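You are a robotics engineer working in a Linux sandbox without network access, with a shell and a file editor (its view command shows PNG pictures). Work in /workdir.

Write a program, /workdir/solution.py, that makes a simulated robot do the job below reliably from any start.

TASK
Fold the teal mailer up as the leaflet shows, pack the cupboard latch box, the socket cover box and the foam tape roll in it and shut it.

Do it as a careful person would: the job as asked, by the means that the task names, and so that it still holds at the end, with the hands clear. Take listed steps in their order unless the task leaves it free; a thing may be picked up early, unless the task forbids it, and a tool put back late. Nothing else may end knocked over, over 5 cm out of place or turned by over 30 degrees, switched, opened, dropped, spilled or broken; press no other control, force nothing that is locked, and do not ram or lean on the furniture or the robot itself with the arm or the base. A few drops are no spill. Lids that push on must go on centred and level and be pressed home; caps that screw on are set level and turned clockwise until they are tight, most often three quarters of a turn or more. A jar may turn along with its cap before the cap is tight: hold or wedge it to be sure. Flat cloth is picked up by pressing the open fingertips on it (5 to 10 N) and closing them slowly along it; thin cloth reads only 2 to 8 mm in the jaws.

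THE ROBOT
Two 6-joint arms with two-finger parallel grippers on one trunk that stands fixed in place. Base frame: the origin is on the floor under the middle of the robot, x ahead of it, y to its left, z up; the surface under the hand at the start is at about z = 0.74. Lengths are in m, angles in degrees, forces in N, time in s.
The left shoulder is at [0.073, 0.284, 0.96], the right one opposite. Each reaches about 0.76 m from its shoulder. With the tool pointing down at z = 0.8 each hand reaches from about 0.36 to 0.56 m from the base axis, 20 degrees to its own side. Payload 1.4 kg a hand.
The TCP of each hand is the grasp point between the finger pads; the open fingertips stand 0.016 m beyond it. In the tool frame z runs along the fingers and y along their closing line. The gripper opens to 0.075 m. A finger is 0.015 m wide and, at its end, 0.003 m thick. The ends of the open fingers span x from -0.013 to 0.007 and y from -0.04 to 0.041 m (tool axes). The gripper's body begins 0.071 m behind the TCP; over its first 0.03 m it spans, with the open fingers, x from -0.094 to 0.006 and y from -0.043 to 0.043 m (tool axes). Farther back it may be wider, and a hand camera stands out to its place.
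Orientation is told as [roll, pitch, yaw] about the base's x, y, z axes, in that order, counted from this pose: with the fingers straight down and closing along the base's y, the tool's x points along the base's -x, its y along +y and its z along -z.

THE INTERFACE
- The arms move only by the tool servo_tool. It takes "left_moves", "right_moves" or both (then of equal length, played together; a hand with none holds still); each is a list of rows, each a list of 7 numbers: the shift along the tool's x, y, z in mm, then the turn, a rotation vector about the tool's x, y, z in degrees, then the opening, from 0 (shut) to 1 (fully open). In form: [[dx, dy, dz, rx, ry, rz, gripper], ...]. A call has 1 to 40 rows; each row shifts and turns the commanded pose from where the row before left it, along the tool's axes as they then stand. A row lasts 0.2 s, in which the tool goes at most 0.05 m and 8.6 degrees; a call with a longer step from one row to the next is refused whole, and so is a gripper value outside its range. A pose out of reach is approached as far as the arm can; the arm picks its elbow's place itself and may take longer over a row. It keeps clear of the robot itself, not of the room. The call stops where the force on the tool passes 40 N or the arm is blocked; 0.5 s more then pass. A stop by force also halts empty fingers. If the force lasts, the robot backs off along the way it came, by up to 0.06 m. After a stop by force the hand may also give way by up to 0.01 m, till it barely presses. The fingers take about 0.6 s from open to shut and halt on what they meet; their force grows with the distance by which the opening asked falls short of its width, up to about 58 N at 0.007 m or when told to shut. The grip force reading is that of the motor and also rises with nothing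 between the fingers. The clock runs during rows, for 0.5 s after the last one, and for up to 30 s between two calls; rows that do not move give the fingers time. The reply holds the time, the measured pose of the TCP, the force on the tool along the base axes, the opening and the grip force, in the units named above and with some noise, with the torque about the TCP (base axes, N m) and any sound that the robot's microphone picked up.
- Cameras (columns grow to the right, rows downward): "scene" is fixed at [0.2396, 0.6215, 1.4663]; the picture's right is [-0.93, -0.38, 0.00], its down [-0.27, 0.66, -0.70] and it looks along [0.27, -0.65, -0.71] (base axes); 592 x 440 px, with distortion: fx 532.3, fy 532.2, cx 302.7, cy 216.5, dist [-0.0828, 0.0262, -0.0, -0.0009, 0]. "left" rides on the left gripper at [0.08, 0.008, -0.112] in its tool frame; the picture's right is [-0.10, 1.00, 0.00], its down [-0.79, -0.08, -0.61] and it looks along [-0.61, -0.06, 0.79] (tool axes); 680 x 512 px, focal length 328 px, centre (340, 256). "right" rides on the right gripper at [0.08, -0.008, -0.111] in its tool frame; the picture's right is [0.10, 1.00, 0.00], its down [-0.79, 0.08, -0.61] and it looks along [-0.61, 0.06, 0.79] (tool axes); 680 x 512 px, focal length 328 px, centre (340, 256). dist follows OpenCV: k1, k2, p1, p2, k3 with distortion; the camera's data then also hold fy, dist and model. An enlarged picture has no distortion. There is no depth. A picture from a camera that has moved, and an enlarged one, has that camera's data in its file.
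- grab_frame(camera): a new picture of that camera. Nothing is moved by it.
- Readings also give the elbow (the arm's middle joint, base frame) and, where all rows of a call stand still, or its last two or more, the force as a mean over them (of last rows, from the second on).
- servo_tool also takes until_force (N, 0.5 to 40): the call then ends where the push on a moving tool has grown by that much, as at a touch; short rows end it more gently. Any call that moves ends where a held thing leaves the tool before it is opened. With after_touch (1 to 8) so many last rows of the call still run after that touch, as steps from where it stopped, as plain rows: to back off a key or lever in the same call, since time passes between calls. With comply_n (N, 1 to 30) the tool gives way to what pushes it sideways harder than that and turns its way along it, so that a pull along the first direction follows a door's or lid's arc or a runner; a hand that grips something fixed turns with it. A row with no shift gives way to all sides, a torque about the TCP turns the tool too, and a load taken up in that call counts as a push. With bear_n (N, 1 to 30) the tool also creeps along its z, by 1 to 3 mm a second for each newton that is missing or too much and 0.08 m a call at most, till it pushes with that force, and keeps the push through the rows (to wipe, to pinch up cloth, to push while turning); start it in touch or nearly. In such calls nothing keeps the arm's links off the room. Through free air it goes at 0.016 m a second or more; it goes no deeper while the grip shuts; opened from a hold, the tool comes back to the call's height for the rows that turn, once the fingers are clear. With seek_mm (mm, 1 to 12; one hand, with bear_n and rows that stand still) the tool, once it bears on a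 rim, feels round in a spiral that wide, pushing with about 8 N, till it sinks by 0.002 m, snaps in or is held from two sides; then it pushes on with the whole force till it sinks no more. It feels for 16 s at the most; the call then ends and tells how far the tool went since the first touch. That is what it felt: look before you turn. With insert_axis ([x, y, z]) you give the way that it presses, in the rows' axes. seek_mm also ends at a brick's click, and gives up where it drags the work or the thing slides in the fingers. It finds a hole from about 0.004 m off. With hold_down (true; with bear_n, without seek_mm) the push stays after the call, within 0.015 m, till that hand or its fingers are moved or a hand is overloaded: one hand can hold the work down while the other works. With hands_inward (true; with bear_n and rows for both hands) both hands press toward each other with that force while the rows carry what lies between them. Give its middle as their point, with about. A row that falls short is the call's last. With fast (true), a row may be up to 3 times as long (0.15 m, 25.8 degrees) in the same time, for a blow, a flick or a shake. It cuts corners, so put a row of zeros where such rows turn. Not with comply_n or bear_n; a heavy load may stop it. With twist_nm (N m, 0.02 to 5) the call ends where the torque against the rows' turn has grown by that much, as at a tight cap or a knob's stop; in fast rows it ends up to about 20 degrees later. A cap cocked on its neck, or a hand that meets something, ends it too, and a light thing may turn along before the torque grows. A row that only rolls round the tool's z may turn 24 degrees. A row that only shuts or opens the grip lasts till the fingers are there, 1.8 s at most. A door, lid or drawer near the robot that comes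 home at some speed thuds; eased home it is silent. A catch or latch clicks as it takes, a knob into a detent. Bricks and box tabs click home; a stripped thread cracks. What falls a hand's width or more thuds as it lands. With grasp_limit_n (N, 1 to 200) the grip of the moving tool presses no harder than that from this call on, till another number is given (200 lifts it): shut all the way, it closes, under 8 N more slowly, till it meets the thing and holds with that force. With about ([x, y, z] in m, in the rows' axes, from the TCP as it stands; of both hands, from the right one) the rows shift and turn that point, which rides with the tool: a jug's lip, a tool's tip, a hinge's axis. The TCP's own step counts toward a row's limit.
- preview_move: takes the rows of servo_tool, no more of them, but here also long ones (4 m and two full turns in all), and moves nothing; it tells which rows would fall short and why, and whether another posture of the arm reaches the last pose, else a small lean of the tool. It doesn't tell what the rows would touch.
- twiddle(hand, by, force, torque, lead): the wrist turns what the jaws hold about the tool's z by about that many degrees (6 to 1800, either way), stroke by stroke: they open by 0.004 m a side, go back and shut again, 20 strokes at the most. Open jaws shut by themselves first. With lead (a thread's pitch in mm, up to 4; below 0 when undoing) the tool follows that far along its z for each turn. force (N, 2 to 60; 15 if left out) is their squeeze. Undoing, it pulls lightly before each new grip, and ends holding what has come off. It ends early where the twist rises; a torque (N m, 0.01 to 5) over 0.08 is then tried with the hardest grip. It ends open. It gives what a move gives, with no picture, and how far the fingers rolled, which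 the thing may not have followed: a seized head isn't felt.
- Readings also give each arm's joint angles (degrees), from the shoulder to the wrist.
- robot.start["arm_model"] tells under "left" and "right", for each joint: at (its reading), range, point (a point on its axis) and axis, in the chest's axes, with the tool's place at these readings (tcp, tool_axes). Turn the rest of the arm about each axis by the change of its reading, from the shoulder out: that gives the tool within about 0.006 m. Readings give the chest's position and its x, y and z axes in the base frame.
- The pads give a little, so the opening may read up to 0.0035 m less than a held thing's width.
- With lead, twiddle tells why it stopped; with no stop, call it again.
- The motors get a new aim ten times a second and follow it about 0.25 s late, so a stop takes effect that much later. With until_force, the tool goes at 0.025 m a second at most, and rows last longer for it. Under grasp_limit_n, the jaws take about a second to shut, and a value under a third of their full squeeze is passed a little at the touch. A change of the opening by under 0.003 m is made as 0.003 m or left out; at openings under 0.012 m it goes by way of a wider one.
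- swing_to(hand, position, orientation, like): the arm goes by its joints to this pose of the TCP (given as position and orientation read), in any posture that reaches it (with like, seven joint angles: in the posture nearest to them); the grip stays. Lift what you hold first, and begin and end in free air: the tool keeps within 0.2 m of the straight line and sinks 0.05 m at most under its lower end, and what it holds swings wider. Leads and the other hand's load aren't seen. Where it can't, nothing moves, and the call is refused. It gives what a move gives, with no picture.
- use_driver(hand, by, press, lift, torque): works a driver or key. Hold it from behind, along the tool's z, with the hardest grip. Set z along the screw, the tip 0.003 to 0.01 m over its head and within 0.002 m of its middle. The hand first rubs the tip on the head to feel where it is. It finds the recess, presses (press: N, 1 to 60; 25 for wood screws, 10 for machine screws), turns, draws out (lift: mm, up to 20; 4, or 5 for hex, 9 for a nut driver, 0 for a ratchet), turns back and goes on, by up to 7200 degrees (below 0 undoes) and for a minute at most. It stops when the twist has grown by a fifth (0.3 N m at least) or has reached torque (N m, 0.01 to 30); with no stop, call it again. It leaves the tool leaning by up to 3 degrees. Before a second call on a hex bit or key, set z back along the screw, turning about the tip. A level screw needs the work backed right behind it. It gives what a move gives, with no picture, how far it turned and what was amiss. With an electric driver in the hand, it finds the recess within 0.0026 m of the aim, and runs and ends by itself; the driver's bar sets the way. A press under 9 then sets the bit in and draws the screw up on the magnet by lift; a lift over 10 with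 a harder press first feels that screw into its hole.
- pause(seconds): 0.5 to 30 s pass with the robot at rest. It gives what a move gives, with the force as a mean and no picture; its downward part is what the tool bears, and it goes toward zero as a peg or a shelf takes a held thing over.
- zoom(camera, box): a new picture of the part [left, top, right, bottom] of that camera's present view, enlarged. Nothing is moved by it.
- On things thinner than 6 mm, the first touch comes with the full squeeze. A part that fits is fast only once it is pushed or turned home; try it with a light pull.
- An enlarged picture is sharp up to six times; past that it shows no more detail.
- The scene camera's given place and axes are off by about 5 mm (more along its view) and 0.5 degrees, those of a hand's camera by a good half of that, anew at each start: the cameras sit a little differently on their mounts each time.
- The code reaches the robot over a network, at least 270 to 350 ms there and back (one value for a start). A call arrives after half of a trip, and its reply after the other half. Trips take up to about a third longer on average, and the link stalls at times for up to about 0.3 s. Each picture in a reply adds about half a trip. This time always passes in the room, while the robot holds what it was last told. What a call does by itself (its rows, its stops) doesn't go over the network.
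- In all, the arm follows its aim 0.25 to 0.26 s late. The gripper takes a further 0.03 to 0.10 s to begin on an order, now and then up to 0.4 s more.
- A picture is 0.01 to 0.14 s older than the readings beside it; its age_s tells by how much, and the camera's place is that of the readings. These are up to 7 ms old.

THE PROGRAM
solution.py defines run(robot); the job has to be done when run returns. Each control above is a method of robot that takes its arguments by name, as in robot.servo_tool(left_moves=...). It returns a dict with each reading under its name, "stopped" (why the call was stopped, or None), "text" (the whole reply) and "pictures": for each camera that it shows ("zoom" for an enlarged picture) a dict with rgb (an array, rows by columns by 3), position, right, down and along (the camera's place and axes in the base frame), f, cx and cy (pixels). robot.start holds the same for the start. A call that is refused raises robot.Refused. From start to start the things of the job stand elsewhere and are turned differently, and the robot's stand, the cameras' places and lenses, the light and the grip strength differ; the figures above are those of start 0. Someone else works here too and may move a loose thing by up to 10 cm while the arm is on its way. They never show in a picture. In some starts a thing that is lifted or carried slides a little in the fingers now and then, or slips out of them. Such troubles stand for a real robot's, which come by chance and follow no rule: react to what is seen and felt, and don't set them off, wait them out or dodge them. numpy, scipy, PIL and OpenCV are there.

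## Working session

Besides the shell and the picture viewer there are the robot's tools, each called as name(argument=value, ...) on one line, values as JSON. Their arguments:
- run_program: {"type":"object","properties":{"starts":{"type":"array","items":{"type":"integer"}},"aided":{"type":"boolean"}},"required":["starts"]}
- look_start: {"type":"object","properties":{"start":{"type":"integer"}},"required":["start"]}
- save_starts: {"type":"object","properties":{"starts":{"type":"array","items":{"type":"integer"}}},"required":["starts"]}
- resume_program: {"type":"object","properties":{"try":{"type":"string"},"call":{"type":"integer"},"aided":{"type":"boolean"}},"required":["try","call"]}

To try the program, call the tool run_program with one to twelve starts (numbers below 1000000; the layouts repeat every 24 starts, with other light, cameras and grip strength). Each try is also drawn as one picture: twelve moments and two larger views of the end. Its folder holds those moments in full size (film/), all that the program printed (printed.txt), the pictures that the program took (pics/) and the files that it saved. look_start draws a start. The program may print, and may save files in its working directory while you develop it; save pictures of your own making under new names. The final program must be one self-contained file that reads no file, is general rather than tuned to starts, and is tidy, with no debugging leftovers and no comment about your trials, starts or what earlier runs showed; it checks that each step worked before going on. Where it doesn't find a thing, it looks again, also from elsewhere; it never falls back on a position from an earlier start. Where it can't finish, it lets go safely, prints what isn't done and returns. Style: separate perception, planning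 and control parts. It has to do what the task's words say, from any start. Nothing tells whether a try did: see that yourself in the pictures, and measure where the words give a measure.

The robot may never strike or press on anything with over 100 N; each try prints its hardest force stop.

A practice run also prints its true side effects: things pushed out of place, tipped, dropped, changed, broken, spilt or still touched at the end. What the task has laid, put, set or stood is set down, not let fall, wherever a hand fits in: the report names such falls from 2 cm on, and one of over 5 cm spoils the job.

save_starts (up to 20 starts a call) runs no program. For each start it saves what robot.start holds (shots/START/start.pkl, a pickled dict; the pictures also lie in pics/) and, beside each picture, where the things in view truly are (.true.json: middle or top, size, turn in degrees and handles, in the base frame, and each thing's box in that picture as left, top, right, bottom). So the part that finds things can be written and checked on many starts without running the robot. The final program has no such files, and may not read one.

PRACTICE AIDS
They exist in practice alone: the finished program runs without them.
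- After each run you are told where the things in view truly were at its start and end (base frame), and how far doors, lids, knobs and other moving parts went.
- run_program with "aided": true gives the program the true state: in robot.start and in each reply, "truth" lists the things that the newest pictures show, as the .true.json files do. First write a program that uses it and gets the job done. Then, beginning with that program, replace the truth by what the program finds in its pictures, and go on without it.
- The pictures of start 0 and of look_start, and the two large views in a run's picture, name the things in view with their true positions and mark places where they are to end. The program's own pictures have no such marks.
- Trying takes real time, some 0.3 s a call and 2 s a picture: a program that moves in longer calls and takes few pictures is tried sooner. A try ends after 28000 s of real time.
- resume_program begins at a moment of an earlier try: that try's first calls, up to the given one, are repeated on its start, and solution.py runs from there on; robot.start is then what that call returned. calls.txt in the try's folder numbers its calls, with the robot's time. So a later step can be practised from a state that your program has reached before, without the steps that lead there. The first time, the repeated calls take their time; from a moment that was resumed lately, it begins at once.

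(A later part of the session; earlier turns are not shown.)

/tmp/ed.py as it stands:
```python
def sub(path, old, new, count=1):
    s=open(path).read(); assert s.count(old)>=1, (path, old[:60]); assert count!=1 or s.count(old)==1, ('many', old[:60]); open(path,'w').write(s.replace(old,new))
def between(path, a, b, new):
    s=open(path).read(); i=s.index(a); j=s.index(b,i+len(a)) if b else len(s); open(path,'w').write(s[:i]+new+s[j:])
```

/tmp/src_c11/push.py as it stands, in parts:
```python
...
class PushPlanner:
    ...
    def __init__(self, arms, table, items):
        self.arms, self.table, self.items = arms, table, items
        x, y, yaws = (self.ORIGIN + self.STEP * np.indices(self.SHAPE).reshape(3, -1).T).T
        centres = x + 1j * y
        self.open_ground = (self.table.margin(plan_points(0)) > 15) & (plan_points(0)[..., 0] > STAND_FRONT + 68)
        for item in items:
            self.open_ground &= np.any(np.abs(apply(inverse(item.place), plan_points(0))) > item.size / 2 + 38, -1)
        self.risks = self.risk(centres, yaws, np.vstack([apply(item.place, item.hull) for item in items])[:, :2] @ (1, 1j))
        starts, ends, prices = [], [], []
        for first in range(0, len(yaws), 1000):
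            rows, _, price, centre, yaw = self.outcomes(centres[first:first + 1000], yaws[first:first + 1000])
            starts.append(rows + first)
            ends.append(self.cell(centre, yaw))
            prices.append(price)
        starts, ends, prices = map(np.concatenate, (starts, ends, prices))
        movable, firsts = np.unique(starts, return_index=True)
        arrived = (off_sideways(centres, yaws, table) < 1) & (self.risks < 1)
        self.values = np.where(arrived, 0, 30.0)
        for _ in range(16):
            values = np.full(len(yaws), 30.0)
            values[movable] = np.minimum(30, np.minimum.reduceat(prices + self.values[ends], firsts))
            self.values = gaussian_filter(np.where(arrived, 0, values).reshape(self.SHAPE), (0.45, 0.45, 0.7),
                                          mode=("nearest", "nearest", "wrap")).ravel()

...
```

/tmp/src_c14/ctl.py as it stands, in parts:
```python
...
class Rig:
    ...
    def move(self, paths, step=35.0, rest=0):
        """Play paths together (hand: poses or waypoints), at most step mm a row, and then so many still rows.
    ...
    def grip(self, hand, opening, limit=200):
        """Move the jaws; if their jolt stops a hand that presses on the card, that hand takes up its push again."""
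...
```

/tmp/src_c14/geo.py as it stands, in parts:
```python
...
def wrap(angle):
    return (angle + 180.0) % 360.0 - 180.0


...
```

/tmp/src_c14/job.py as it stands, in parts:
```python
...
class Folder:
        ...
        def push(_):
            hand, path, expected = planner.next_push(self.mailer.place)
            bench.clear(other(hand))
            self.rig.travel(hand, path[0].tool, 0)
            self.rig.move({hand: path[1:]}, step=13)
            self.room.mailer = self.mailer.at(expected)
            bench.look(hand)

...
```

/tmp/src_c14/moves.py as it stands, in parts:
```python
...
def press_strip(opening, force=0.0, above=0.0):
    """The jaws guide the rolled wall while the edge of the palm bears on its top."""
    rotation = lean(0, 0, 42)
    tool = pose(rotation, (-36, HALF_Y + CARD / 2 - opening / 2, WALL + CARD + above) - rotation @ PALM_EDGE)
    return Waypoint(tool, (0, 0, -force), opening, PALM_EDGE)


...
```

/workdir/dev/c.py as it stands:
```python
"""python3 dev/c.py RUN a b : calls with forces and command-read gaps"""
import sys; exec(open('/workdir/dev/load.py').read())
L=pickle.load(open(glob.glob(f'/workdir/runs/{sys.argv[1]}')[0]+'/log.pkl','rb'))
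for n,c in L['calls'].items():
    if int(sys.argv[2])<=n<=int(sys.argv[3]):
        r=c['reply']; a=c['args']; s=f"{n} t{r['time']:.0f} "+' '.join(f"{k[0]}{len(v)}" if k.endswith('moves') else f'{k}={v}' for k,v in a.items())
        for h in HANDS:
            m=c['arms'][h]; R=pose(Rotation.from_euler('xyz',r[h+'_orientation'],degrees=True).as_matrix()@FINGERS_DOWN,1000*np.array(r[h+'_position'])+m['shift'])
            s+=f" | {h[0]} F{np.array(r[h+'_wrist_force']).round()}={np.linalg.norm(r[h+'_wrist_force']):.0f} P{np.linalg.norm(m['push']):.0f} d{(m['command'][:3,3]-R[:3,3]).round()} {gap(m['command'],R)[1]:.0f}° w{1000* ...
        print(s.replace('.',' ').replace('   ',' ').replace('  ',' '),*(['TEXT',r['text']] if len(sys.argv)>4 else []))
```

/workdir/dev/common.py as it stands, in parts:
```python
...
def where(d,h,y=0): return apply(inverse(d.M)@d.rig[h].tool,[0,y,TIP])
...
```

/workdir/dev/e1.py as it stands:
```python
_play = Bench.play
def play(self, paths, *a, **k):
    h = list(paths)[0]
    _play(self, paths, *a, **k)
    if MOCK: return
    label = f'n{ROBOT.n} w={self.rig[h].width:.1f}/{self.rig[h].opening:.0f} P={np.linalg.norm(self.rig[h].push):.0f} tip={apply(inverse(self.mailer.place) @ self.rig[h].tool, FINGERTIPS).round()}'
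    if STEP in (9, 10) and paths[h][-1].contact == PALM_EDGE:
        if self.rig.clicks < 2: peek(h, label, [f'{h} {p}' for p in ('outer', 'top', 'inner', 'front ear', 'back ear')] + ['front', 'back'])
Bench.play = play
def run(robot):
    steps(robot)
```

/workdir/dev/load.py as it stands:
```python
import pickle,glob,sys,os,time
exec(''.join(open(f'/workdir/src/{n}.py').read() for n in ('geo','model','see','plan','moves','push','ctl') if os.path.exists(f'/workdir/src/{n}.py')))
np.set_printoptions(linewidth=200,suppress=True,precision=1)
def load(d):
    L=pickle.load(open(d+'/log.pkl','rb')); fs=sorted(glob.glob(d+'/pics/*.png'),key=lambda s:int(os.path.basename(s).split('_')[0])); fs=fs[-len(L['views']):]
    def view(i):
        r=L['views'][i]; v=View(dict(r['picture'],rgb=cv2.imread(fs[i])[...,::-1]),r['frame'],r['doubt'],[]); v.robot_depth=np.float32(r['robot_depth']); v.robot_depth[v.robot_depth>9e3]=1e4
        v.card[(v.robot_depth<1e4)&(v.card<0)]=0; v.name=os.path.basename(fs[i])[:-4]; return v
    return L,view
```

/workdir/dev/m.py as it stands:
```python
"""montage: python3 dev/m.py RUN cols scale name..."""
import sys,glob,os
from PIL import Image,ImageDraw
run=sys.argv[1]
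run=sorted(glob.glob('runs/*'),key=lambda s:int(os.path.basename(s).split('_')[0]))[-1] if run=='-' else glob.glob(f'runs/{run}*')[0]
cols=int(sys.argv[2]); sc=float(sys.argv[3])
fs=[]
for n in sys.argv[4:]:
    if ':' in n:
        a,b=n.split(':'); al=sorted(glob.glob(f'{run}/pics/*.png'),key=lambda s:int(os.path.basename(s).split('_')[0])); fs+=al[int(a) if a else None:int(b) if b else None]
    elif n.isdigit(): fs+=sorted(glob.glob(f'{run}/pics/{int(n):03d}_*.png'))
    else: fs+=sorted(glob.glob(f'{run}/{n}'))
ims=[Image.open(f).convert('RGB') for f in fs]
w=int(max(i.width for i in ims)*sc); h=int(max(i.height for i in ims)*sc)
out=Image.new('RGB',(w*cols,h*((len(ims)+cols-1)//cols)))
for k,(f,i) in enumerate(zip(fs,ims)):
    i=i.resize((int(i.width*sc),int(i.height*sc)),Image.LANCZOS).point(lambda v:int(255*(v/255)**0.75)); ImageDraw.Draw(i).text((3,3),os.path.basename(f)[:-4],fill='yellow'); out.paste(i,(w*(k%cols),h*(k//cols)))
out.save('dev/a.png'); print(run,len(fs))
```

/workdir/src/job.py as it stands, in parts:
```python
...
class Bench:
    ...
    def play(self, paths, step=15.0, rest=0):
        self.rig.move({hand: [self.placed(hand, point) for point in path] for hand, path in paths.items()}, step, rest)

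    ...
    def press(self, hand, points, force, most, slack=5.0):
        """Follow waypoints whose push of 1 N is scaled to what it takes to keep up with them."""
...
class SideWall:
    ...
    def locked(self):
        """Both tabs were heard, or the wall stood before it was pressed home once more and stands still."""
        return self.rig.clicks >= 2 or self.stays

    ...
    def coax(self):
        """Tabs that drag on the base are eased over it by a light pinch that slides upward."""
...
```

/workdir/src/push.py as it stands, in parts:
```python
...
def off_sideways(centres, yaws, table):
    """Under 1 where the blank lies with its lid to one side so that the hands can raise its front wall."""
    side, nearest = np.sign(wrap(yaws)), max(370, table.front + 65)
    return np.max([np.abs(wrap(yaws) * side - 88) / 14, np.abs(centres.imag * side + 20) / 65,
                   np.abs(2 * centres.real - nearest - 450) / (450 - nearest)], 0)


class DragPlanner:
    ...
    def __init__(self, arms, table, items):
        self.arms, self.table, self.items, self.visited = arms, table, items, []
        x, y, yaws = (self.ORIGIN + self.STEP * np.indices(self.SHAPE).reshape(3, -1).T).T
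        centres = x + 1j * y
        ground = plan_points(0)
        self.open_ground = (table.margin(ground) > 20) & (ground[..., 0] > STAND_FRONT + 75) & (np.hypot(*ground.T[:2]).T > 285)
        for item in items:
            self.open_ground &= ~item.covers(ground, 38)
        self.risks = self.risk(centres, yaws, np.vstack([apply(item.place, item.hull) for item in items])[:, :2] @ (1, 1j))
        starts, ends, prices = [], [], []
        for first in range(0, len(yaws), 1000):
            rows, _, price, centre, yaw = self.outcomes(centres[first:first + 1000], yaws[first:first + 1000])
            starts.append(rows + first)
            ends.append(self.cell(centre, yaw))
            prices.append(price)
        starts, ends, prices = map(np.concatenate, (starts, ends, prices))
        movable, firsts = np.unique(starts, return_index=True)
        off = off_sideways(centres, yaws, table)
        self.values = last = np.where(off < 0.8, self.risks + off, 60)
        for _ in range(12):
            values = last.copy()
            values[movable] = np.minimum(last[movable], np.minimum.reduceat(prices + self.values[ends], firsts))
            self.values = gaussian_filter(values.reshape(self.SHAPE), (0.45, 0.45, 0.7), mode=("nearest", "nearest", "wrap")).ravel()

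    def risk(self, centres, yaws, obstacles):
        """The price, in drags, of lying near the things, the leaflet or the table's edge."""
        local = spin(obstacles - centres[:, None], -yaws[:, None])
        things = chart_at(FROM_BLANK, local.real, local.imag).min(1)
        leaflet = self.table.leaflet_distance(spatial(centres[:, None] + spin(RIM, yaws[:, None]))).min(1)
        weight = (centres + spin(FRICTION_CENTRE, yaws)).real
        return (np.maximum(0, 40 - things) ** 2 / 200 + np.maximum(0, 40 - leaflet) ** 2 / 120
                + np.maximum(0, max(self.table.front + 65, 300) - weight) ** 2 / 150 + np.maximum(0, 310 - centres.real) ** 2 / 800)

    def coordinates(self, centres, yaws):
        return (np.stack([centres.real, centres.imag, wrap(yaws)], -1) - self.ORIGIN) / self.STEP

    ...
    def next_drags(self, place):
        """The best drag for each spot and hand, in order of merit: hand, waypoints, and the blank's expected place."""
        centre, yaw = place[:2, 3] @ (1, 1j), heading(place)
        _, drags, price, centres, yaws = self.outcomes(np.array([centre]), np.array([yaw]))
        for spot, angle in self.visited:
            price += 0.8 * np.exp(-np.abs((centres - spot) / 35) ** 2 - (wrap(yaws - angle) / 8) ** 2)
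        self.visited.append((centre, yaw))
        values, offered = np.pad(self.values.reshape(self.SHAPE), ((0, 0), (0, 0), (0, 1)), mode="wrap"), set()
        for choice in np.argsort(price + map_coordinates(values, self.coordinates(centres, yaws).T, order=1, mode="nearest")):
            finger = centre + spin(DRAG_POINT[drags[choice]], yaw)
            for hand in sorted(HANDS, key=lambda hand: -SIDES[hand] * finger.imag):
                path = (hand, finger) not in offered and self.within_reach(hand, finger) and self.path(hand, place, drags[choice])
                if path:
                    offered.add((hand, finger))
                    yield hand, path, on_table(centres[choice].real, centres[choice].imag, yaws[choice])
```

```bash
cd /workdir; V=1 N=1 python3 dev/dragsim.py 070_start41 075_start65 | cut -c1-110; python3 dev/m.py 075_start65 1 1.0 film.png >/dev/null; ls runs/075_start65/film | head -20
```

```text
   l [468. 124.] [257. 101.] [ 348.   -8. -111.] [ 352.   -7. -113.]
   r [ 282. -173.] [ 316. -194.] [ 363.  -19. -107.] [ 363.  -18. -109.]
   r [ 305. -189.] [ 345. -190.] [ 379.  -15. -103.] [ 376.  -15. -103.]
   l [397.  73.] [360.  89.] [353.  -2. -97.] [363.  -8. -99.]
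   r [ 320. -269.] [ 358. -279.] [370. -13. -93.] [368. -12. -94.]
   r [ 466. -198.] [ 490. -167.] [370.   4. -88.] [368.  -4. -90.]
   r [368. -44.] [ 337. -117.] [341. -68. -90.] [341. -64. -90.]
   r [ 452. -244.] [ 425. -274.] [338. -80. -96.] [338. -75. -93.]
   r [ 438. -261.] [ 399. -257.] [320. -64. -98.] [325. -64. -97.]
   r [ 319. -103.] [383. -55.] [380. -21. -98.] [392. -11. -95.]
070_start41 [ 455.  -13. -145.] front 188 [10] 6s
   l [468. 125.] [257. 102.] [ 348.   -7. -111.] [ 341.    1. -116.]
   r [ 262. -161.] [ 338. -186.] [ 370.   -9. -103.] [ 367.  -11. -107.]
   r [ 315. -183.] [ 351. -201.] [ 379.  -22. -100.] [ 381.  -22. -101.]
075_start65 [ 455.  -11. -145.] front 180 [3] 5s
mean 6.5 max 10
00_0s.png
01_12s.png
02_29s.png
03_51s.png
04_76s.png
05_101s.png
06_124s.png
07_152s.png
08_184s.png
09_216s.png
10_257s.png
11_296s.png
```

```bash
cd /workdir; cat > /tmp/e.py <<'E'
exec(open('/tmp/ed.py').read())
sub('src/push.py','''        for spot, angle in self.visited:
            price += 0.8 * np.exp(-np.abs((centres - spot) / 35) ** 2 - (wrap(yaws - angle) / 8) ** 2)
        self.visited.append((centre, yaw))
''','')
sub('src/push.py','self.arms, self.table, self.items, self.visited = arms, table, items, []','self.arms, self.table, self.items = arms, table, items')
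E
python3 /tmp/e.py; (N=5 python3 dev/dragsim.py $(cut -d' ' -f1-12 /tmp/layouts.txt) 075_start65 > /tmp/a.txt &  N=5 python3 dev/dragsim.py $(cut -d' ' -f13-24 /tmp/layouts.txt) 075_start60 > /tmp/b.txt; wait); cat /tmp/a.txt /tmp/b.txt | awk '{$1=substr($1,10); print}' | sed 's/\[[^]]*\] front//; s/, /,/g' | tr '\n' ';'
```

```text
0  184 [3,3,3,4,3] 6s;25  284 [2,3,2,2,2] 6s;26  332 [2,2,2,2,2] 4s;3  232 [3,3,3,4,3] 5s;28  232 [1,1,1,1,2] 5s;5  280 [3,3,3,2,3] 4s;30  232 [2,3,3,2,2] 5s;7  176 [1,1,1,1,1] 5s;8  232 [2,2,2,2,2] 5s;33  232 [3,3,3,3,4] 5s;34  232 [3,3,3,3,4] 5s;11  236 [4,3,4,3,4] 5s;65  180 [19,3,10,4,20] 5s; 3.169230769230769 max 20;36  332 [6,4,6,5,5] 5s;13  184 [3,3,2,3,2] 6s;38  184 [3,3,3,3,3] 6s;15  232 [3,3,3,3,3] 6s;16  180 [3,3,3,3,3] 5s;41  188 [7,13,4,8,20] 5s;42  280 [2,2,2,2,2] 4s;19  232 [3,4,3,3,3] 5s;44  232 [3,3,3,3,3] 5s;21  184 [3,3,3,3,3] 5s;46  184 [2,2,2,2,2] 6s;23  184 [3,4,3,3,3] 5s;60  328 [5,5,5,5,6] 4s; 3.753846153846154 max 20;
```

```bash
cd /workdir; cat > /tmp/e.py <<'E'
exec(open('/tmp/ed.py').read())
sub('src/push.py','np.maximum(0, 40 - leaflet) ** 2 / 120','np.maximum(0, 30 - leaflet) ** 2 / 100')
sub('src/push.py','''        values, offered = np.pad(self.values.reshape(self.SHAPE), ((0, 0), (0, 0), (0, 1)), mode="wrap"), set()
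        for choice in np.argsort(price + map_coordinates(values, self.coordinates(centres, yaws).T, order=1, mode="nearest")):
''','''        values, offered = np.pad(self.values.reshape(self.SHAPE), ((0, 0), (0, 0), (0, 1)), mode="wrap"), set()
        remaining = map_coordinates(values, self.coordinates(centres, yaws).T, order=1, mode="nearest")
        for choice in np.argsort(price + 1.5 * remaining * np.where(off_sideways(centres, yaws, self.table) < 0.8, 0.5, 1)):
''')
E
python3 /tmp/e.py; (N=5 python3 dev/dragsim.py $(cut -d' ' -f1-12 /tmp/layouts.txt) 075_start65 > /tmp/a.txt &  N=5 python3 dev/dragsim.py $(cut -d' ' -f13-24 /tmp/layouts.txt) 075_start60 > /tmp/b.txt; wait); cat /tmp/a.txt /tmp/b.txt | awk '{$1=substr($1,10); print}' | sed 's/\[[^]]*\] front//; s/, /,/g; s/ [0-9]s$//' | tr '\n' ';'; V=1 N=2 python3 dev/dragsim.py 070_start41
```

```text
0  184 [3,3,3,3,3];25  284 [2,2,2,2,2];26  332 [2,2,2,2,2];3  232 [3,3,3,3,3];28  232 [1,1,1,1,1];5  280 [2,2,3,3,3];30  232 [2,4,3,2,3];7  176 [1,1,1,1,1];8  232 [2,2,2,2,2];33  232 [3,3,3,3,3];34  232 [4,3,3,3,3];11  236 [3,3,3,3,3];65  180 [3,3,2,2,2]; 2.3846153846153846 max 4;36  332 [6,4,6,5,5];13  184 [3,3,2,3,2];38  184 [3,3,3,3,3];15  232 [3,3,3,3,3];16  180 [3,3,3,4,3];41  188 [2,2,2,2,2];42  280 [2,2,2,2,2];19  232 [3,3,4,3,3];44  232 [3,4,3,3,4];21  184 [4,3,4,3,3];46  184 [2,2,2,2,2];23  184 [3,3,3,3,3];60  328 [6,5,5,5,5]; 3.169230769230769 max 6;   l [468. 124.] [257. 101.] [ 348.   -8. -111.] [ 352.   -7. -113.]
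   r [ 282. -173.] [ 359. -194.] [ 381.  -15. -100.] [ 384.  -18. -103.]
   r [ 325. -276.] [ 360. -295.] [389. -30. -97.] [384. -31. -98.]
   l [468. 124.] [257. 101.] [ 348.   -8. -111.] [ 360.   -5. -111.]
   r [ 296. -173.] [ 367. -209.] [384. -28. -98.] [379. -23. -98.]
070_start41 [ 455.  -13. -145.] front 188 [3, 2] 5s
mean 2.5 max 3
```

```bash
cd /workdir; cat > dev/ends.py <<'E'
import pickle,glob,sys
for d in sorted(glob.glob(f'/workdir/runs/{sys.argv[1]}*')):
    try: T=pickle.load(open(d+'/log.pkl','rb'))['truth']
    except Exception: continue
    g=lambda n: T.get('teal mailer '+n,{}).get('now',float('nan'))
    if g('lid')>60: print(d[14:],'back+lid',round(g('back wall')+g('lid'),1),*[f"{n.replace(' wall','').replace(' lid','')[:9]}={g(n):.0f}" for n in ('lid','front wall','tuck flap','left lid wing','right lid wing','left outer wall','right outer wall','left wall top','right wall top')])
E
python3 dev/ends.py 070; python3 dev/ends.py 069; python3 dev/c.py 070_start34 555 559 | cut -c1-200;  sed -n 100,112p runs/070_start34/log.txt | cut -c1-170
```

```text
070_start25 back+lid 182.4 lid=91 front=89 tuck flap=88 left wing=98 right win=99 left oute=90 right out=90 left top=89 right top=92
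070_start30 back+lid 181.6 lid=91 front=89 tuck flap=89 left wing=101 right win=97 left oute=90 right out=90 left top=92 right top=81
070_start33 back+lid 182.4 lid=91 front=89 tuck flap=88 left wing=97 right win=100 left oute=90 right out=90 left top=86 right top=82
070_start34 back+lid 180.6 lid=90 front=89 tuck flap=90 left wing=98 right win=99 left oute=90 right out=90 left top=89 right top=80
070_start36 back+lid 182.3 lid=92 front=90 tuck flap=88 left wing=98 right win=99 left oute=90 right out=90 left top=91 right top=82
070_start38 back+lid 182.5 lid=92 front=89 tuck flap=88 left wing=98 right win=98 left oute=90 right out=90 left top=92 right top=89
070_start41 back+lid 179.3 lid=88 front=89 tuck flap=91 left wing=97 right win=96 left oute=90 right out=90 left top=83 right top=88
070_start42 back+lid 178.4 lid=88 front=89 tuck flap=92 left wing=99 right win=100 left oute=90 right out=90 left top=91 right top=91
070_start46 back+lid 180.3 lid=89 front=89 tuck flap=90 left wing=96 right win=98 left oute=90 right out=90 left top=88 right top=82
069_start0 back+lid 179.0 lid=88 front=90 tuck flap=91 left wing=97 right win=99 left oute=90 right out=90 left top=87 right top=82
069_start13 back+lid 180.5 lid=90 front=89 tuck flap=90 left wing=98 right win=97 left oute=90 right out=90 left top=86 right top=82
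069_start16 back+lid 181.1 lid=90 front=89 tuck flap=90 left wing=99 right win=99 left oute=90 right out=90 left top=90 right top=81
069_start19 back+lid 182.5 lid=92 front=89 tuck flap=88 left wing=97 right win=97 left oute=90 right out=90 left top=86 right top=82
069_start21 back+lid 181.1 lid=90 front=89 tuck flap=90 left wing=98 right win=98 left oute=90 right out=90 left top=84 right top=88
069_start3 back+lid 178.9 lid=88 front=90 tuck flap=92 left wing=99 right win=98 left oute=90 right out=90 left top=88 right top=90
069_start5 back+lid 181.1 lid=90 front=89 tuck flap=90 left wing=98 right win=98 left oute=90 right out=90 left top=88 right top=80
069_start7 back+lid 182.4 lid=91 front=89 tuck flap=88 left wing=98 right win=99 left oute=90 right out=90 left top=90 right top=89
069_start8 back+lid 181.5 lid=90 front=89 tuck flap=89 left wing=99 right win=96 left oute=90 right out=90 left top=88 right top=89
556 t942 r1 grasp_limit_n=8 | l F[ 0 1 21 ]=21 P20 d[-71 52 -57 ] 18° w0 | r F[ 2 2 -6 ]=7 P0 d[ 8 -1 12 ] 1° w9
558 t945 r13 | l F[ 1 -1 0 ]=1 P20 d[-81 58 -65 ] 21° w0 | r F[-2 -1 1 ]=2 P26 d[-77 -54 -85 ] 22° w9
911   lag 536 r at [ -12. -103.  134.] short by [-2.  9. -6.]
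914 look#41 n540 r2 0.2s [405.  -1.   1.] RO=36 ERR RT=-5
931   lag 546 r at [ 27. -91.  27.] short by [ 4. -9.  1.]
931   peek v120 n546 w=22.0/7 P=0 tip=[ 23. -82.  26.] RO=89.7 RT=84.3 RI=82.3 RFE=89.5 RBE=89.5 front=88.3
935   peek v121 n550 w=26.4/26 P=0 tip=[ 25. -79.  27.] RO=88.9 RT=80.0 RI=83.2 RFE=89.4 RBE=89.4 front=88.4
940   lag 554 r at [ 27. -92.  47.] short by [ 8. -1. 12.]
940   peek v122 n554 w=8.8/6 P=0 tip=[ 18. -91.  35.] RO=90.0 RT=69.6 RI=110.4 RFE=89.5 RBE=89.5 front=88.4
945   ~ 558 heard: click, click | stopped in row 11 (right hand): the force on the tool passed its limit at 41 N (the readings are from after the stop); the commanded pos
945 TROUBLE 558 stopped in row 11 (right hand): the force on the tool passed its limit at 41 N
950   lag 563 r at [-26. -89.  90.] short by [ 5.  3. 10.]
955   anchor 566 r True [4.9 2.6] -> [0.9 0.5] False
958   lag 568 l at [-47.  51. 104.] short by [ 7. -3.  6.]
962   anchor 571 l True [6.9 2.7] -> [1.4 0.5] False
```

```bash
cd /workdir; for s in 25 30 33 36 38 41 42 46; do echo -n "s$s: "; sed -n '/== 9/,/== 11/p' runs/070_start$s/log.txt | grep "peek\|click\|==" | sed -E 's/^[0-9]+ +//; s/peek v[0-9]+ n[0-9]+ //; s/tip=\[[^]]*\]//; s/[LR]O=[0-9.]+ //; s/ [LR]FE.*//; s/~ [0-9]+ heard://; s/\|.*//; s/roll.*//; s/pack.*//; s/\.[0-9]//g; s/  / /g' | tr '\n' ';'; echo; done | cut -c1-520; grep -n "def press_strip" -A12 src/moves.py
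```

```text
s25: == 9 ;w=9/7 P=0 LT=69 LI=110;w=8/3 P=26 LT=76 LI=103; click, click;== 10 ;w=21/7 P=0 RT=86 RI=79;w=25/26 P=0 RT=86 RI=77;w=13/6 P=0 RT=71 RI=103;w=8/3 P=26 RT=79 RI=100;w=12/12 P=26 RT=90 RI=89;w=8/3 P=26 RT=90 RI=89;w=12/12 P=26 RT=90 RI=88;w=8/3 P=26 RT=91 RI=89;w=11/12 P=26 RT=91 RI=88;w=12/12 P=0 RT=91 RI=88;w=9/3 P=28 RT=91 RI=89;w=8/3 P=28 RT=91 RI=89;w=13/14 P=28 RT=91 RI=88;w=14/14 P=0 RT=91 RI=88;w=8/3 P=26 RT=91 RI=89;w=11/12 P=26 RT=90 RI=88;w=8/3 P=26 RT=91 RI=88;w=11/12 P=26 RT=91 RI=88;w=8/3 P=26
s30: == 9 ;w=18/7 P=0 LT=73 LI=97;w=22/22 P=0 LT=69 LI=109;w=9/6 P=0 LT=68 LI=111; click, click;== 10 ;w=16/7 P=0 RT=68 RI=109;w=20/20 P=0 RT=78 RI=101; click, click;== 11 ;
s33: == 9 ;w=8/7 P=0 LT=69 LI=110;w=8/3 P=26 LT=70 LI=109;w=11/12 P=26 LT=69 LI=107;w=10/3 P=26 LT=69 LI=109;w=13/12 P=26 LT=69 LI=108;w=8/3 P=26 LT=71 LI=109; click, click;== 10 ;w=18/7 P=0 RT=72 RI=99;w=21/22 P=0 RT=76 RI=92;w=8/6 P=0 RT=73 RI=107; click, click;== 11 ;
s36: == 9 ;w=19/7 P=0 LT=72 LI=100;w=23/24 P=0 LT=69 LI=109;w=8/6 P=0 LT=67 LI=112;w=8/3 P=26 LT=70 LI=109; click, click ;== 10 ;w=20/7 P=0 RT=75 RI=96;w=23/24 P=0 RT=78 RI=100; click, click;== 11 ;
s38: == 9 ;w=14/7 P=0 LT=68 LI=109;w=18/19 P=0 LT=69 LI=109;w=9/6 P=0 LT=69 LI=110; click, click;== 10 ;w=16/7 P=0 RT=68 RI=109;w=20/20 P=0 RT=77 RI=101;w=9/6 P=0 RT=78 RI=102; click, click;== 11 ;
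s41: == 9 ;w=9/7 P=0 LT=68 LI=111; click, click;== 10 ;w=22/7 P=0 RT=92 RI=72;w=26/27 P=0 RT=86 RI=75;w=11/6 P=0 RT=69 RI=106; click, click;== 11 ;
s42: == 9 ;w=9/7 P=0 LT=69 LI=110;w=8/3 P=26 LT=75 LI=105; click, click;== 10 ;w=23/7 P=0 RT=91 RI=73;w=27/28 P=0 RT=90 RI=71;w=13/6 P=0 RT=69 RI=109;w=8/7 P=0 RT=76 RI=103;w=8/3 P=26 RT=77 RI=102; click, click ;== 11 ;
s46: == 9 ;w=9/7 P=0 LT=69 LI=110;w=9/3 P=26 LT=72 LI=107; click, click;== 10 ;w=21/7 P=0 RT=82 RI=85;w=25/25 P=0 RT=78 RI=85;w=9/6 P=0 RT=73 RI=106; click, click;== 11 ;
223:def press_strip(opening, force=0.0, above=0.0):
224-    """The jaws guide the rolled wall while the edge of the palm bears on its top."""
225-    rotation = lean(0, 0, 42)
226-    tool = pose(rotation, (-36, HALF_Y + CARD / 2 - opening / 2, WALL + CARD + above) - rotation @ PALM_EDGE)
227-    return Waypoint(tool, (0, 0, -force), opening, PALM_EDGE)
228-
229-
230-def packing_path(level):
231-    """A thing that is held squarely goes in from the side, clear of the lid, and down onto a level: way in, lowering."""
232-    def at(x, y, z):
233-        return Waypoint(fingertip((x, y, z + GRASP_HEIGHT), lean(-90, 0, 3)))
234-
235-    return ([at(-25, 150, 105), at(-15, 0, 95), at(2, 0, 85)],
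```

```bash
cd /workdir; cat > /tmp/e.py <<'E'
exec(open('/tmp/ed.py').read())
between('src/job.py','    def seat(self):','        self.rig.grip(self.hand, 40)\n        self.rig.move({self.hand: [backed','''    def press(self, opening, squeeze, force):
        self.rig.grip(self.hand, opening, squeeze)
        self.bench.play({self.hand: [press_strip(opening, force)]}, step=6, rest=4)

    def seat(self):
        """The jaws squeeze and give way under the palm's pressure until the tabs find their slots; a last press levels the top."""
        for opening, squeeze, force in ((3, 8, 26), (12, 8, 26), (3, 16, 26), (12, 16, 26), (3, 60, 26), (12, 60, 26),
                                        (12, 60, 0), (3, 12, 28), (3, 60, 28), (14, 60, 28)):
            if not self.locked():
                self.press(opening, squeeze, force)
        if self.locked():
            self.press(12, 8, 24)
        self.bench.play({self.hand: [press_strip(self.rig[self.hand].opening)]})

    def lock(self, rounds):
        for _ in range(rounds):
            self.coax()
            self.seat()
            if self.locked():
                break
''')
E
python3 /tmp/e.py; sed -n '/def coax/,/def roll/p' src/job.py | tail -12; python3 dev/build.py e1.py; python3 dev/mock.py -q 14 12 2>&1 | tail -8 | cut -c1-300
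```

```text
        self.bench.play({self.hand: [press_strip(self.rig[self.hand].opening)]})

    def lock(self, rounds):
        for _ in range(rounds):
            self.coax()
            self.seat()
            if self.locked():
                break
        self.rig.grip(self.hand, 40)
        self.rig.move({self.hand: [backed(self.rig[self.hand].aim, 110)]}, step=15)

    def roll(self):
start 14
   873.0 DONE
   5r:item=12
start 12
   921.1 DONE
   
```

run_program(starts=[26,76,86,89,92,72,75,79,83,87,91,95], aided=true)

```text
start 26: the program ran to its end; ended at 1204 s after 763 calls; force stops 1, the hardest at 40 N; side effects: none; picture: runs/076_start26/film.png
truly, at the start (base frame, m): teal mailer middle [0.504, 0.009, 0.741], turned 28.0 degrees; cupboard latch box middle [0.529, 0.346, 0.749], turned 89.0 degrees; teal mailer inside top [0.502, 0.012, 0.743], turned 28.0 degrees; socket cover box middle [0.462, -0.471, 0.748], turned 52.0 degrees; foam tape roll middle [0.412, -0.282, 0.748], turned -80.0 degrees; teal mailer left lid wing middle [0.325, 0.116, 0.741], turned to 0.0 degrees (shut 90.0, open 0.0); teal mailer left back ear middle [0.362, 0.035, 0.741], turned to 0.0 degrees (shut 90.0, open 0.0); teal mailer left inner wall middle [0.319, -0.088, 0.741], turned to -0.0 degrees (shut 90.0, open 0.0); teal mailer lid middle [0.421, 0.168, 0.741], turned to -0.0 degrees (shut 90.0, open 0.0); teal mailer left wall top middle [0.354, -0.07, 0.741], turned to -0.0 degrees (shut 90.0, open 0.0); teal mailer left front ear middle [0.445, -0.123, 0.741], turned to -0.0 degrees (shut 90.0, open 0.0); teal mailer tuck flap middle [0.381, 0.243, 0.741], turned to -0.0 degrees (shut 90.0, open 0.0); teal mailer left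 outer wall middle [0.389, -0.052, 0.741], turned to -0.0 degrees (shut 90.0, open 0.0); teal mailer back wall middle [0.462, 0.089, 0.741], turned to -0.0 degrees (shut 90.0, open 0.0); teal mailer right lid wing middle [0.518, 0.218, 0.741], turned to 0.0 degrees (shut 90.0, open 0.0); teal mailer front wall middle [0.546, -0.071, 0.741], turned to -0.0 degrees (shut 90.0, open 0.0)
truly, at the end (base frame, m): teal mailer middle [0.4, 0.0, 0.741], turned -89.0 degrees; cupboard latch box middle [0.402, 0.0, 0.752], turned -91.0 degrees; socket cover box middle [0.401, 0.004, 0.769], turned 92.0 degrees; foam tape roll middle [0.403, 0.0, 0.786], turned 11.0 degrees; teal mailer left wall top middle [0.399, 0.09, 0.815], turned to 89.3 degrees (shut 90.0, open 0.0); teal mailer right wall top middle [0.402, -0.09, 0.814], turned to 92.0 degrees (shut 90.0, open 0.0); teal mailer left front ear middle [0.369, 0.089, 0.777], turned to 90.0 degrees (shut 90.0, open 0.0); teal mailer left outer wall middle [0.399, 0.094, 0.778], turned to 89.7 degrees (shut 90.0, open 0.0); teal mailer right front ear middle [0.371, -0.091, 0.777], turned to 89.5 degrees (shut 90.0, open 0.0); teal mailer right outer wall middle [0.402, -0.093, 0.778], turned to 89.6 degrees (shut 90.0, open 0.0); teal mailer left lid wing middle [0.4, 0.078, 0.788], turned to 99.1 degrees (shut 90.0, open 0.0); teal mailer right inner wall middle [0.402, -0.086, 0.778], turned to 87.4 degrees (shut 90.0, open 0.0); teal mailer right lid wing middle [0.403, -0.078, 0.787], turned to 98.1 degrees (shut 90.0, open 0.0); teal mailer lid middle [0.401, 0.0, 0.814], turned to 89.3 degrees (shut 90.0, open 0.0); teal mailer tuck flap middle [0.349, -0.001, 0.781], turned to 90.4 degrees (shut 90.0, open 0.0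); teal mailer front wall middle [0.346, -0.001, 0.778], turned to 89.3 degrees (shut 90.0, open 0.0)
truly, parts that move: teal mailer left lid wing turns from 90 (shut) to 0 (open) degrees: 0 at the start, 0 to 167.1 on the way, 99.1 at the end; teal mailer left back ear turns from 90 (shut) to 0 (open) degrees: 0 at the start, -22.3 to 162.5 on the way, 90.1 at the end; teal mailer left inner wall turns from 90 (shut) to 0 (open) degrees: -0 at the start, -0.1 to 108.3 on the way, 90.2 at the end; teal mailer lid turns from 90 (shut) to 0 (open) degrees: -0 at the start, -10.5 to 89.3 on the way, 89.3 at the end; teal mailer left wall top turns from 90 (shut) to 0 (open) degrees: -0 at the start, -0.1 to 90.3 on the way, 89.3 at the end; teal mailer left front ear turns from 90 (shut) to 0 (open) degrees: -0 at the start, -27.8 to 165 on the way, 90 at the end; teal mailer tuck flap turns from 90 (shut) to 0 (open) degrees: -0 at the start, -1.4 to 114.3 on the way, 90.4 at the end; teal mailer left outer wall turns from 90 (shut) to 0 (open) degrees: -0 at the start, -0.4 to 90.3 on the way, 89.7 at the end
835 TROUBLE 513 stopped in row 1 (right hand): the force on the tool passed its limit at 40 N
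1203 DONE

start 76: the program ran to its end; ended at 1248 s after 775 calls; force stops 1, the hardest at 40 N; side effects: none; picture: runs/076_start76/film.png
truly, at the start (base frame, m): teal mailer middle [0.487, 0.087, 0.741], turned -151.0 degrees; cupboard latch box middle [0.403, 0.36, 0.749], turned -57.0 degrees; teal mailer inside top [0.489, 0.083, 0.743], turned -151.0 degrees; socket cover box middle [0.292, -0.254, 0.748], turned 103.0 degrees; foam tape roll middle [0.516, -0.43, 0.748], turned -46.0 degrees; teal mailer right inner wall middle [0.303, -0.013, 0.741], turned to 0.0 degrees (shut 90.0, open 0.0); teal mailer right wall top middle [0.338, 0.006, 0.741], turned to 0.0 degrees (shut 90.0, open 0.0); teal mailer right back ear middle [0.43, -0.046, 0.741], turned to 0.0 degrees (shut 90.0, open 0.0); teal mailer right outer wall middle [0.373, 0.025, 0.741], turned to -0.0 degrees (shut 90.0, open 0.0); teal mailer right front ear middle [0.344, 0.111, 0.741], turned to -0.0 degrees (shut 90.0, open 0.0); teal mailer right lid wing middle [0.477, -0.122, 0.741], turned to 0.0 degrees (shut 90.0, open 0.0); teal mailer front wall middle [0.444, 0.166, 0.741], turned to 0.0 degrees (shut 90.0, open 0.0); teal mailer back wall middle [0.53, 0.007, 0.741], turned to -0.0 degrees (shut 90.0, open 0.0); teal mailer lid middle [0.573, -0.071, 0.741], turned to -0.0 degrees (shut 90.0, open 0.0); teal mailer tuck flap middle [0.614, -0.145, 0.741], turned to -0.0 degrees (shut 90.0, open 0.0); teal mailer left front ear middle [0.544, 0.22, 0.741], turned to -0.0 degrees (shut 90.0, open 0.0)
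truly, at the end (base frame, m): teal mailer middle [0.407, 0.004, 0.741], turned -90.0 degrees; socket cover box middle [0.407, 0.003, 0.769], turned 92.0 degrees; foam tape roll middle [0.407, 0.005, 0.786], turned 45.0 degrees; teal mailer left wall top middle [0.406, 0.094, 0.814], turned to 92.7 degrees (shut 90.0, open 0.0); teal mailer right wall top middle [0.407, -0.087, 0.815], turned to 89.0 degrees (shut 90.0, open 0.0); teal mailer left front ear middle [0.376, 0.093, 0.777], turned to 90.0 degrees (shut 90.0, open 0.0); teal mailer left outer wall middle [0.406, 0.097, 0.778], turned to 89.7 degrees (shut 90.0, open 0.0); teal mailer right front ear middle [0.377, -0.087, 0.777], turned to 89.5 degrees (shut 90.0, open 0.0); teal mailer right outer wall middle [0.407, -0.09, 0.778], turned to 89.6 degrees (shut 90.0, open 0.0); teal mailer left lid wing middle [0.408, 0.082, 0.787], turned to 98.3 degrees (shut 90.0, open 0.0); teal mailer right inner wall middle [0.407, -0.083, 0.779], turned to 90.4 degrees (shut 90.0, open 0.0); teal mailer right lid wing middle [0.409, -0.074, 0.787], turned to 99.2 degrees (shut 90.0, open 0.0); teal mailer lid middle [0.407, 0.004, 0.813], turned to 90.2 degrees (shut 90.0, open 0.0); teal mailer tuck flap middle [0.355, 0.003, 0.779], turned to 89.5 degrees (shut 90.0, open 0.0); teal mailer front wall middle [0.352, 0.003, 0.778], turned to 89.3 degrees (shut 90.0, open 0.0); teal mailer back wall middle [0.46, 0.004, 0.778], turned to 91.0 degrees (shut 90.0, open 0.0)
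truly, parts that move: teal mailer right inner wall turns from 90 (shut) to 0 (open) degrees: 0 at the start, -0.2 to 105.3 on the way, 90.4 at the end; teal mailer right wall top turns from 90 (shut) to 0 (open) degrees: 0 at the start, -0.2 to 90.3 on the way, 89 at the end; teal mailer right back ear turns from 90 (shut) to 0 (open) degrees: 0 at the start, -21.2 to 160.7 on the way, 89.5 at the end; teal mailer right outer wall turns from 90 (shut) to 0 (open) degrees: -0 at the start, -0 to 89.8 on the way, 89.6 at the end; teal mailer right front ear turns from 90 (shut) to 0 (open) degrees: -0 at the start, -21.6 to 163.7 on the way, 89.5 at the end; teal mailer right lid wing turns from 90 (shut) to 0 (open) degrees: 0 at the start, -0.2 to 166.9 on the way, 99.2 at the end; teal mailer front wall turns from 90 (shut) to 0 (open) degrees: 0 at the start, 0 to 146.1 on the way, 89.3 at the end; teal mailer back wall turns from 90 (shut) to 0 (open) degrees: -0 at the start, -0 to 145.6 on the way, 91 at the end
787 TROUBLE 474 stopped in row 1 (left hand): the force on the tool passed its limit at 40 N
1248 DONE

start 86: the program ran to its end; ended at 1191 s after 741 calls; force stops 0; side effects: none; picture: runs/076_start86/film.png
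truly, at the start (base frame, m): teal mailer middle [0.277, -0.155, 0.741], turned -106.0 degrees; cupboard latch box middle [0.423, 0.257, 0.749], turned 126.0 degrees; teal mailer inside top [0.281, -0.156, 0.743], turned -106.0 degrees; socket cover box middle [0.523, -0.365, 0.748], turned -102.0 degrees; foam tape roll middle [0.561, -0.473, 0.748], turned -120.0 degrees; teal mailer left front ear middle [0.223, -0.021, 0.741], turned to -0.0 degrees (shut 90.0, open 0.0); teal mailer left outer wall middle [0.313, -0.031, 0.741], turned to -0.0 degrees (shut 90.0, open 0.0); teal mailer right lid wing middle [0.418, -0.31, 0.741], turned to 0.0 degrees (shut 90.0, open 0.0); teal mailer left wall top middle [0.324, 0.008, 0.741], turned to 0.0 degrees (shut 90.0, open 0.0); teal mailer right back ear middle [0.33, -0.29, 0.741], turned to 0.0 degrees (shut 90.0, open 0.0); teal mailer left inner wall middle [0.335, 0.045, 0.741], turned to 0.0 degrees (shut 90.0, open 0.0); teal mailer front wall middle [0.19, -0.13, 0.741], turned to -0.0 degrees (shut 90.0, open 0.0); teal mailer left back ear middle [0.394, -0.071, 0.741], turned to 0.0 degrees (shut 90.0, open 0.0); teal mailer right outer wall middle [0.24, -0.28, 0.741], turned to -0.0 degrees (shut 90.0, open 0.0); teal mailer right wall top middle [0.229, -0.318, 0.741], turned to 0.0 degrees (shut 90.0, open 0.0); teal mailer lid middle [0.449, -0.206, 0.741], turned to -0.0 degrees (shut 90.0, open 0.0)
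truly, at the end (base frame, m): teal mailer middle [0.419, -0.001, 0.741], turned -92.0 degrees; socket cover box middle [0.417, 0.002, 0.769], turned -88.0 degrees; foam tape roll middle [0.422, 0.003, 0.786], turned -124.0 degrees; teal mailer right wall top middle [0.416, -0.091, 0.815], turned to 89.2 degrees (shut 90.0, open 0.0); teal mailer left wall top middle [0.422, 0.089, 0.815], turned to 88.5 degrees (shut 90.0, open 0.0); teal mailer left front ear middle [0.392, 0.09, 0.777], turned to 90.0 degrees (shut 90.0, open 0.0); teal mailer right front ear middle [0.385, -0.09, 0.777], turned to 89.5 degrees (shut 90.0, open 0.0); teal mailer right outer wall middle [0.415, -0.094, 0.778], turned to 89.6 degrees (shut 90.0, open 0.0); teal mailer left outer wall middle [0.422, 0.093, 0.778], turned to 89.6 degrees (shut 90.0, open 0.0); teal mailer right inner wall middle [0.416, -0.087, 0.779], turned to 90.2 degrees (shut 90.0, open 0.0); teal mailer right lid wing middle [0.418, -0.079, 0.786], turned to 97.5 degrees (shut 90.0, open 0.0); teal mailer left lid wing middle [0.423, 0.077, 0.786], turned to 98.1 degrees (shut 90.0, open 0.0); teal mailer right back ear middle [0.445, -0.092, 0.776], turned to 89.5 degrees (shut 90.0, open 0.0); teal mailer lid middle [0.419, -0.001, 0.813], turned to 90.5 degrees (shut 90.0, open 0.0); teal mailer tuck flap middle [0.367, 0.001, 0.779], turned to 89.1 degrees (shut 90.0, open 0.0); teal mailer front wall middle [0.364, 0.001, 0.778], turned to 89.3 degrees (shut 90.0, open 0.0)
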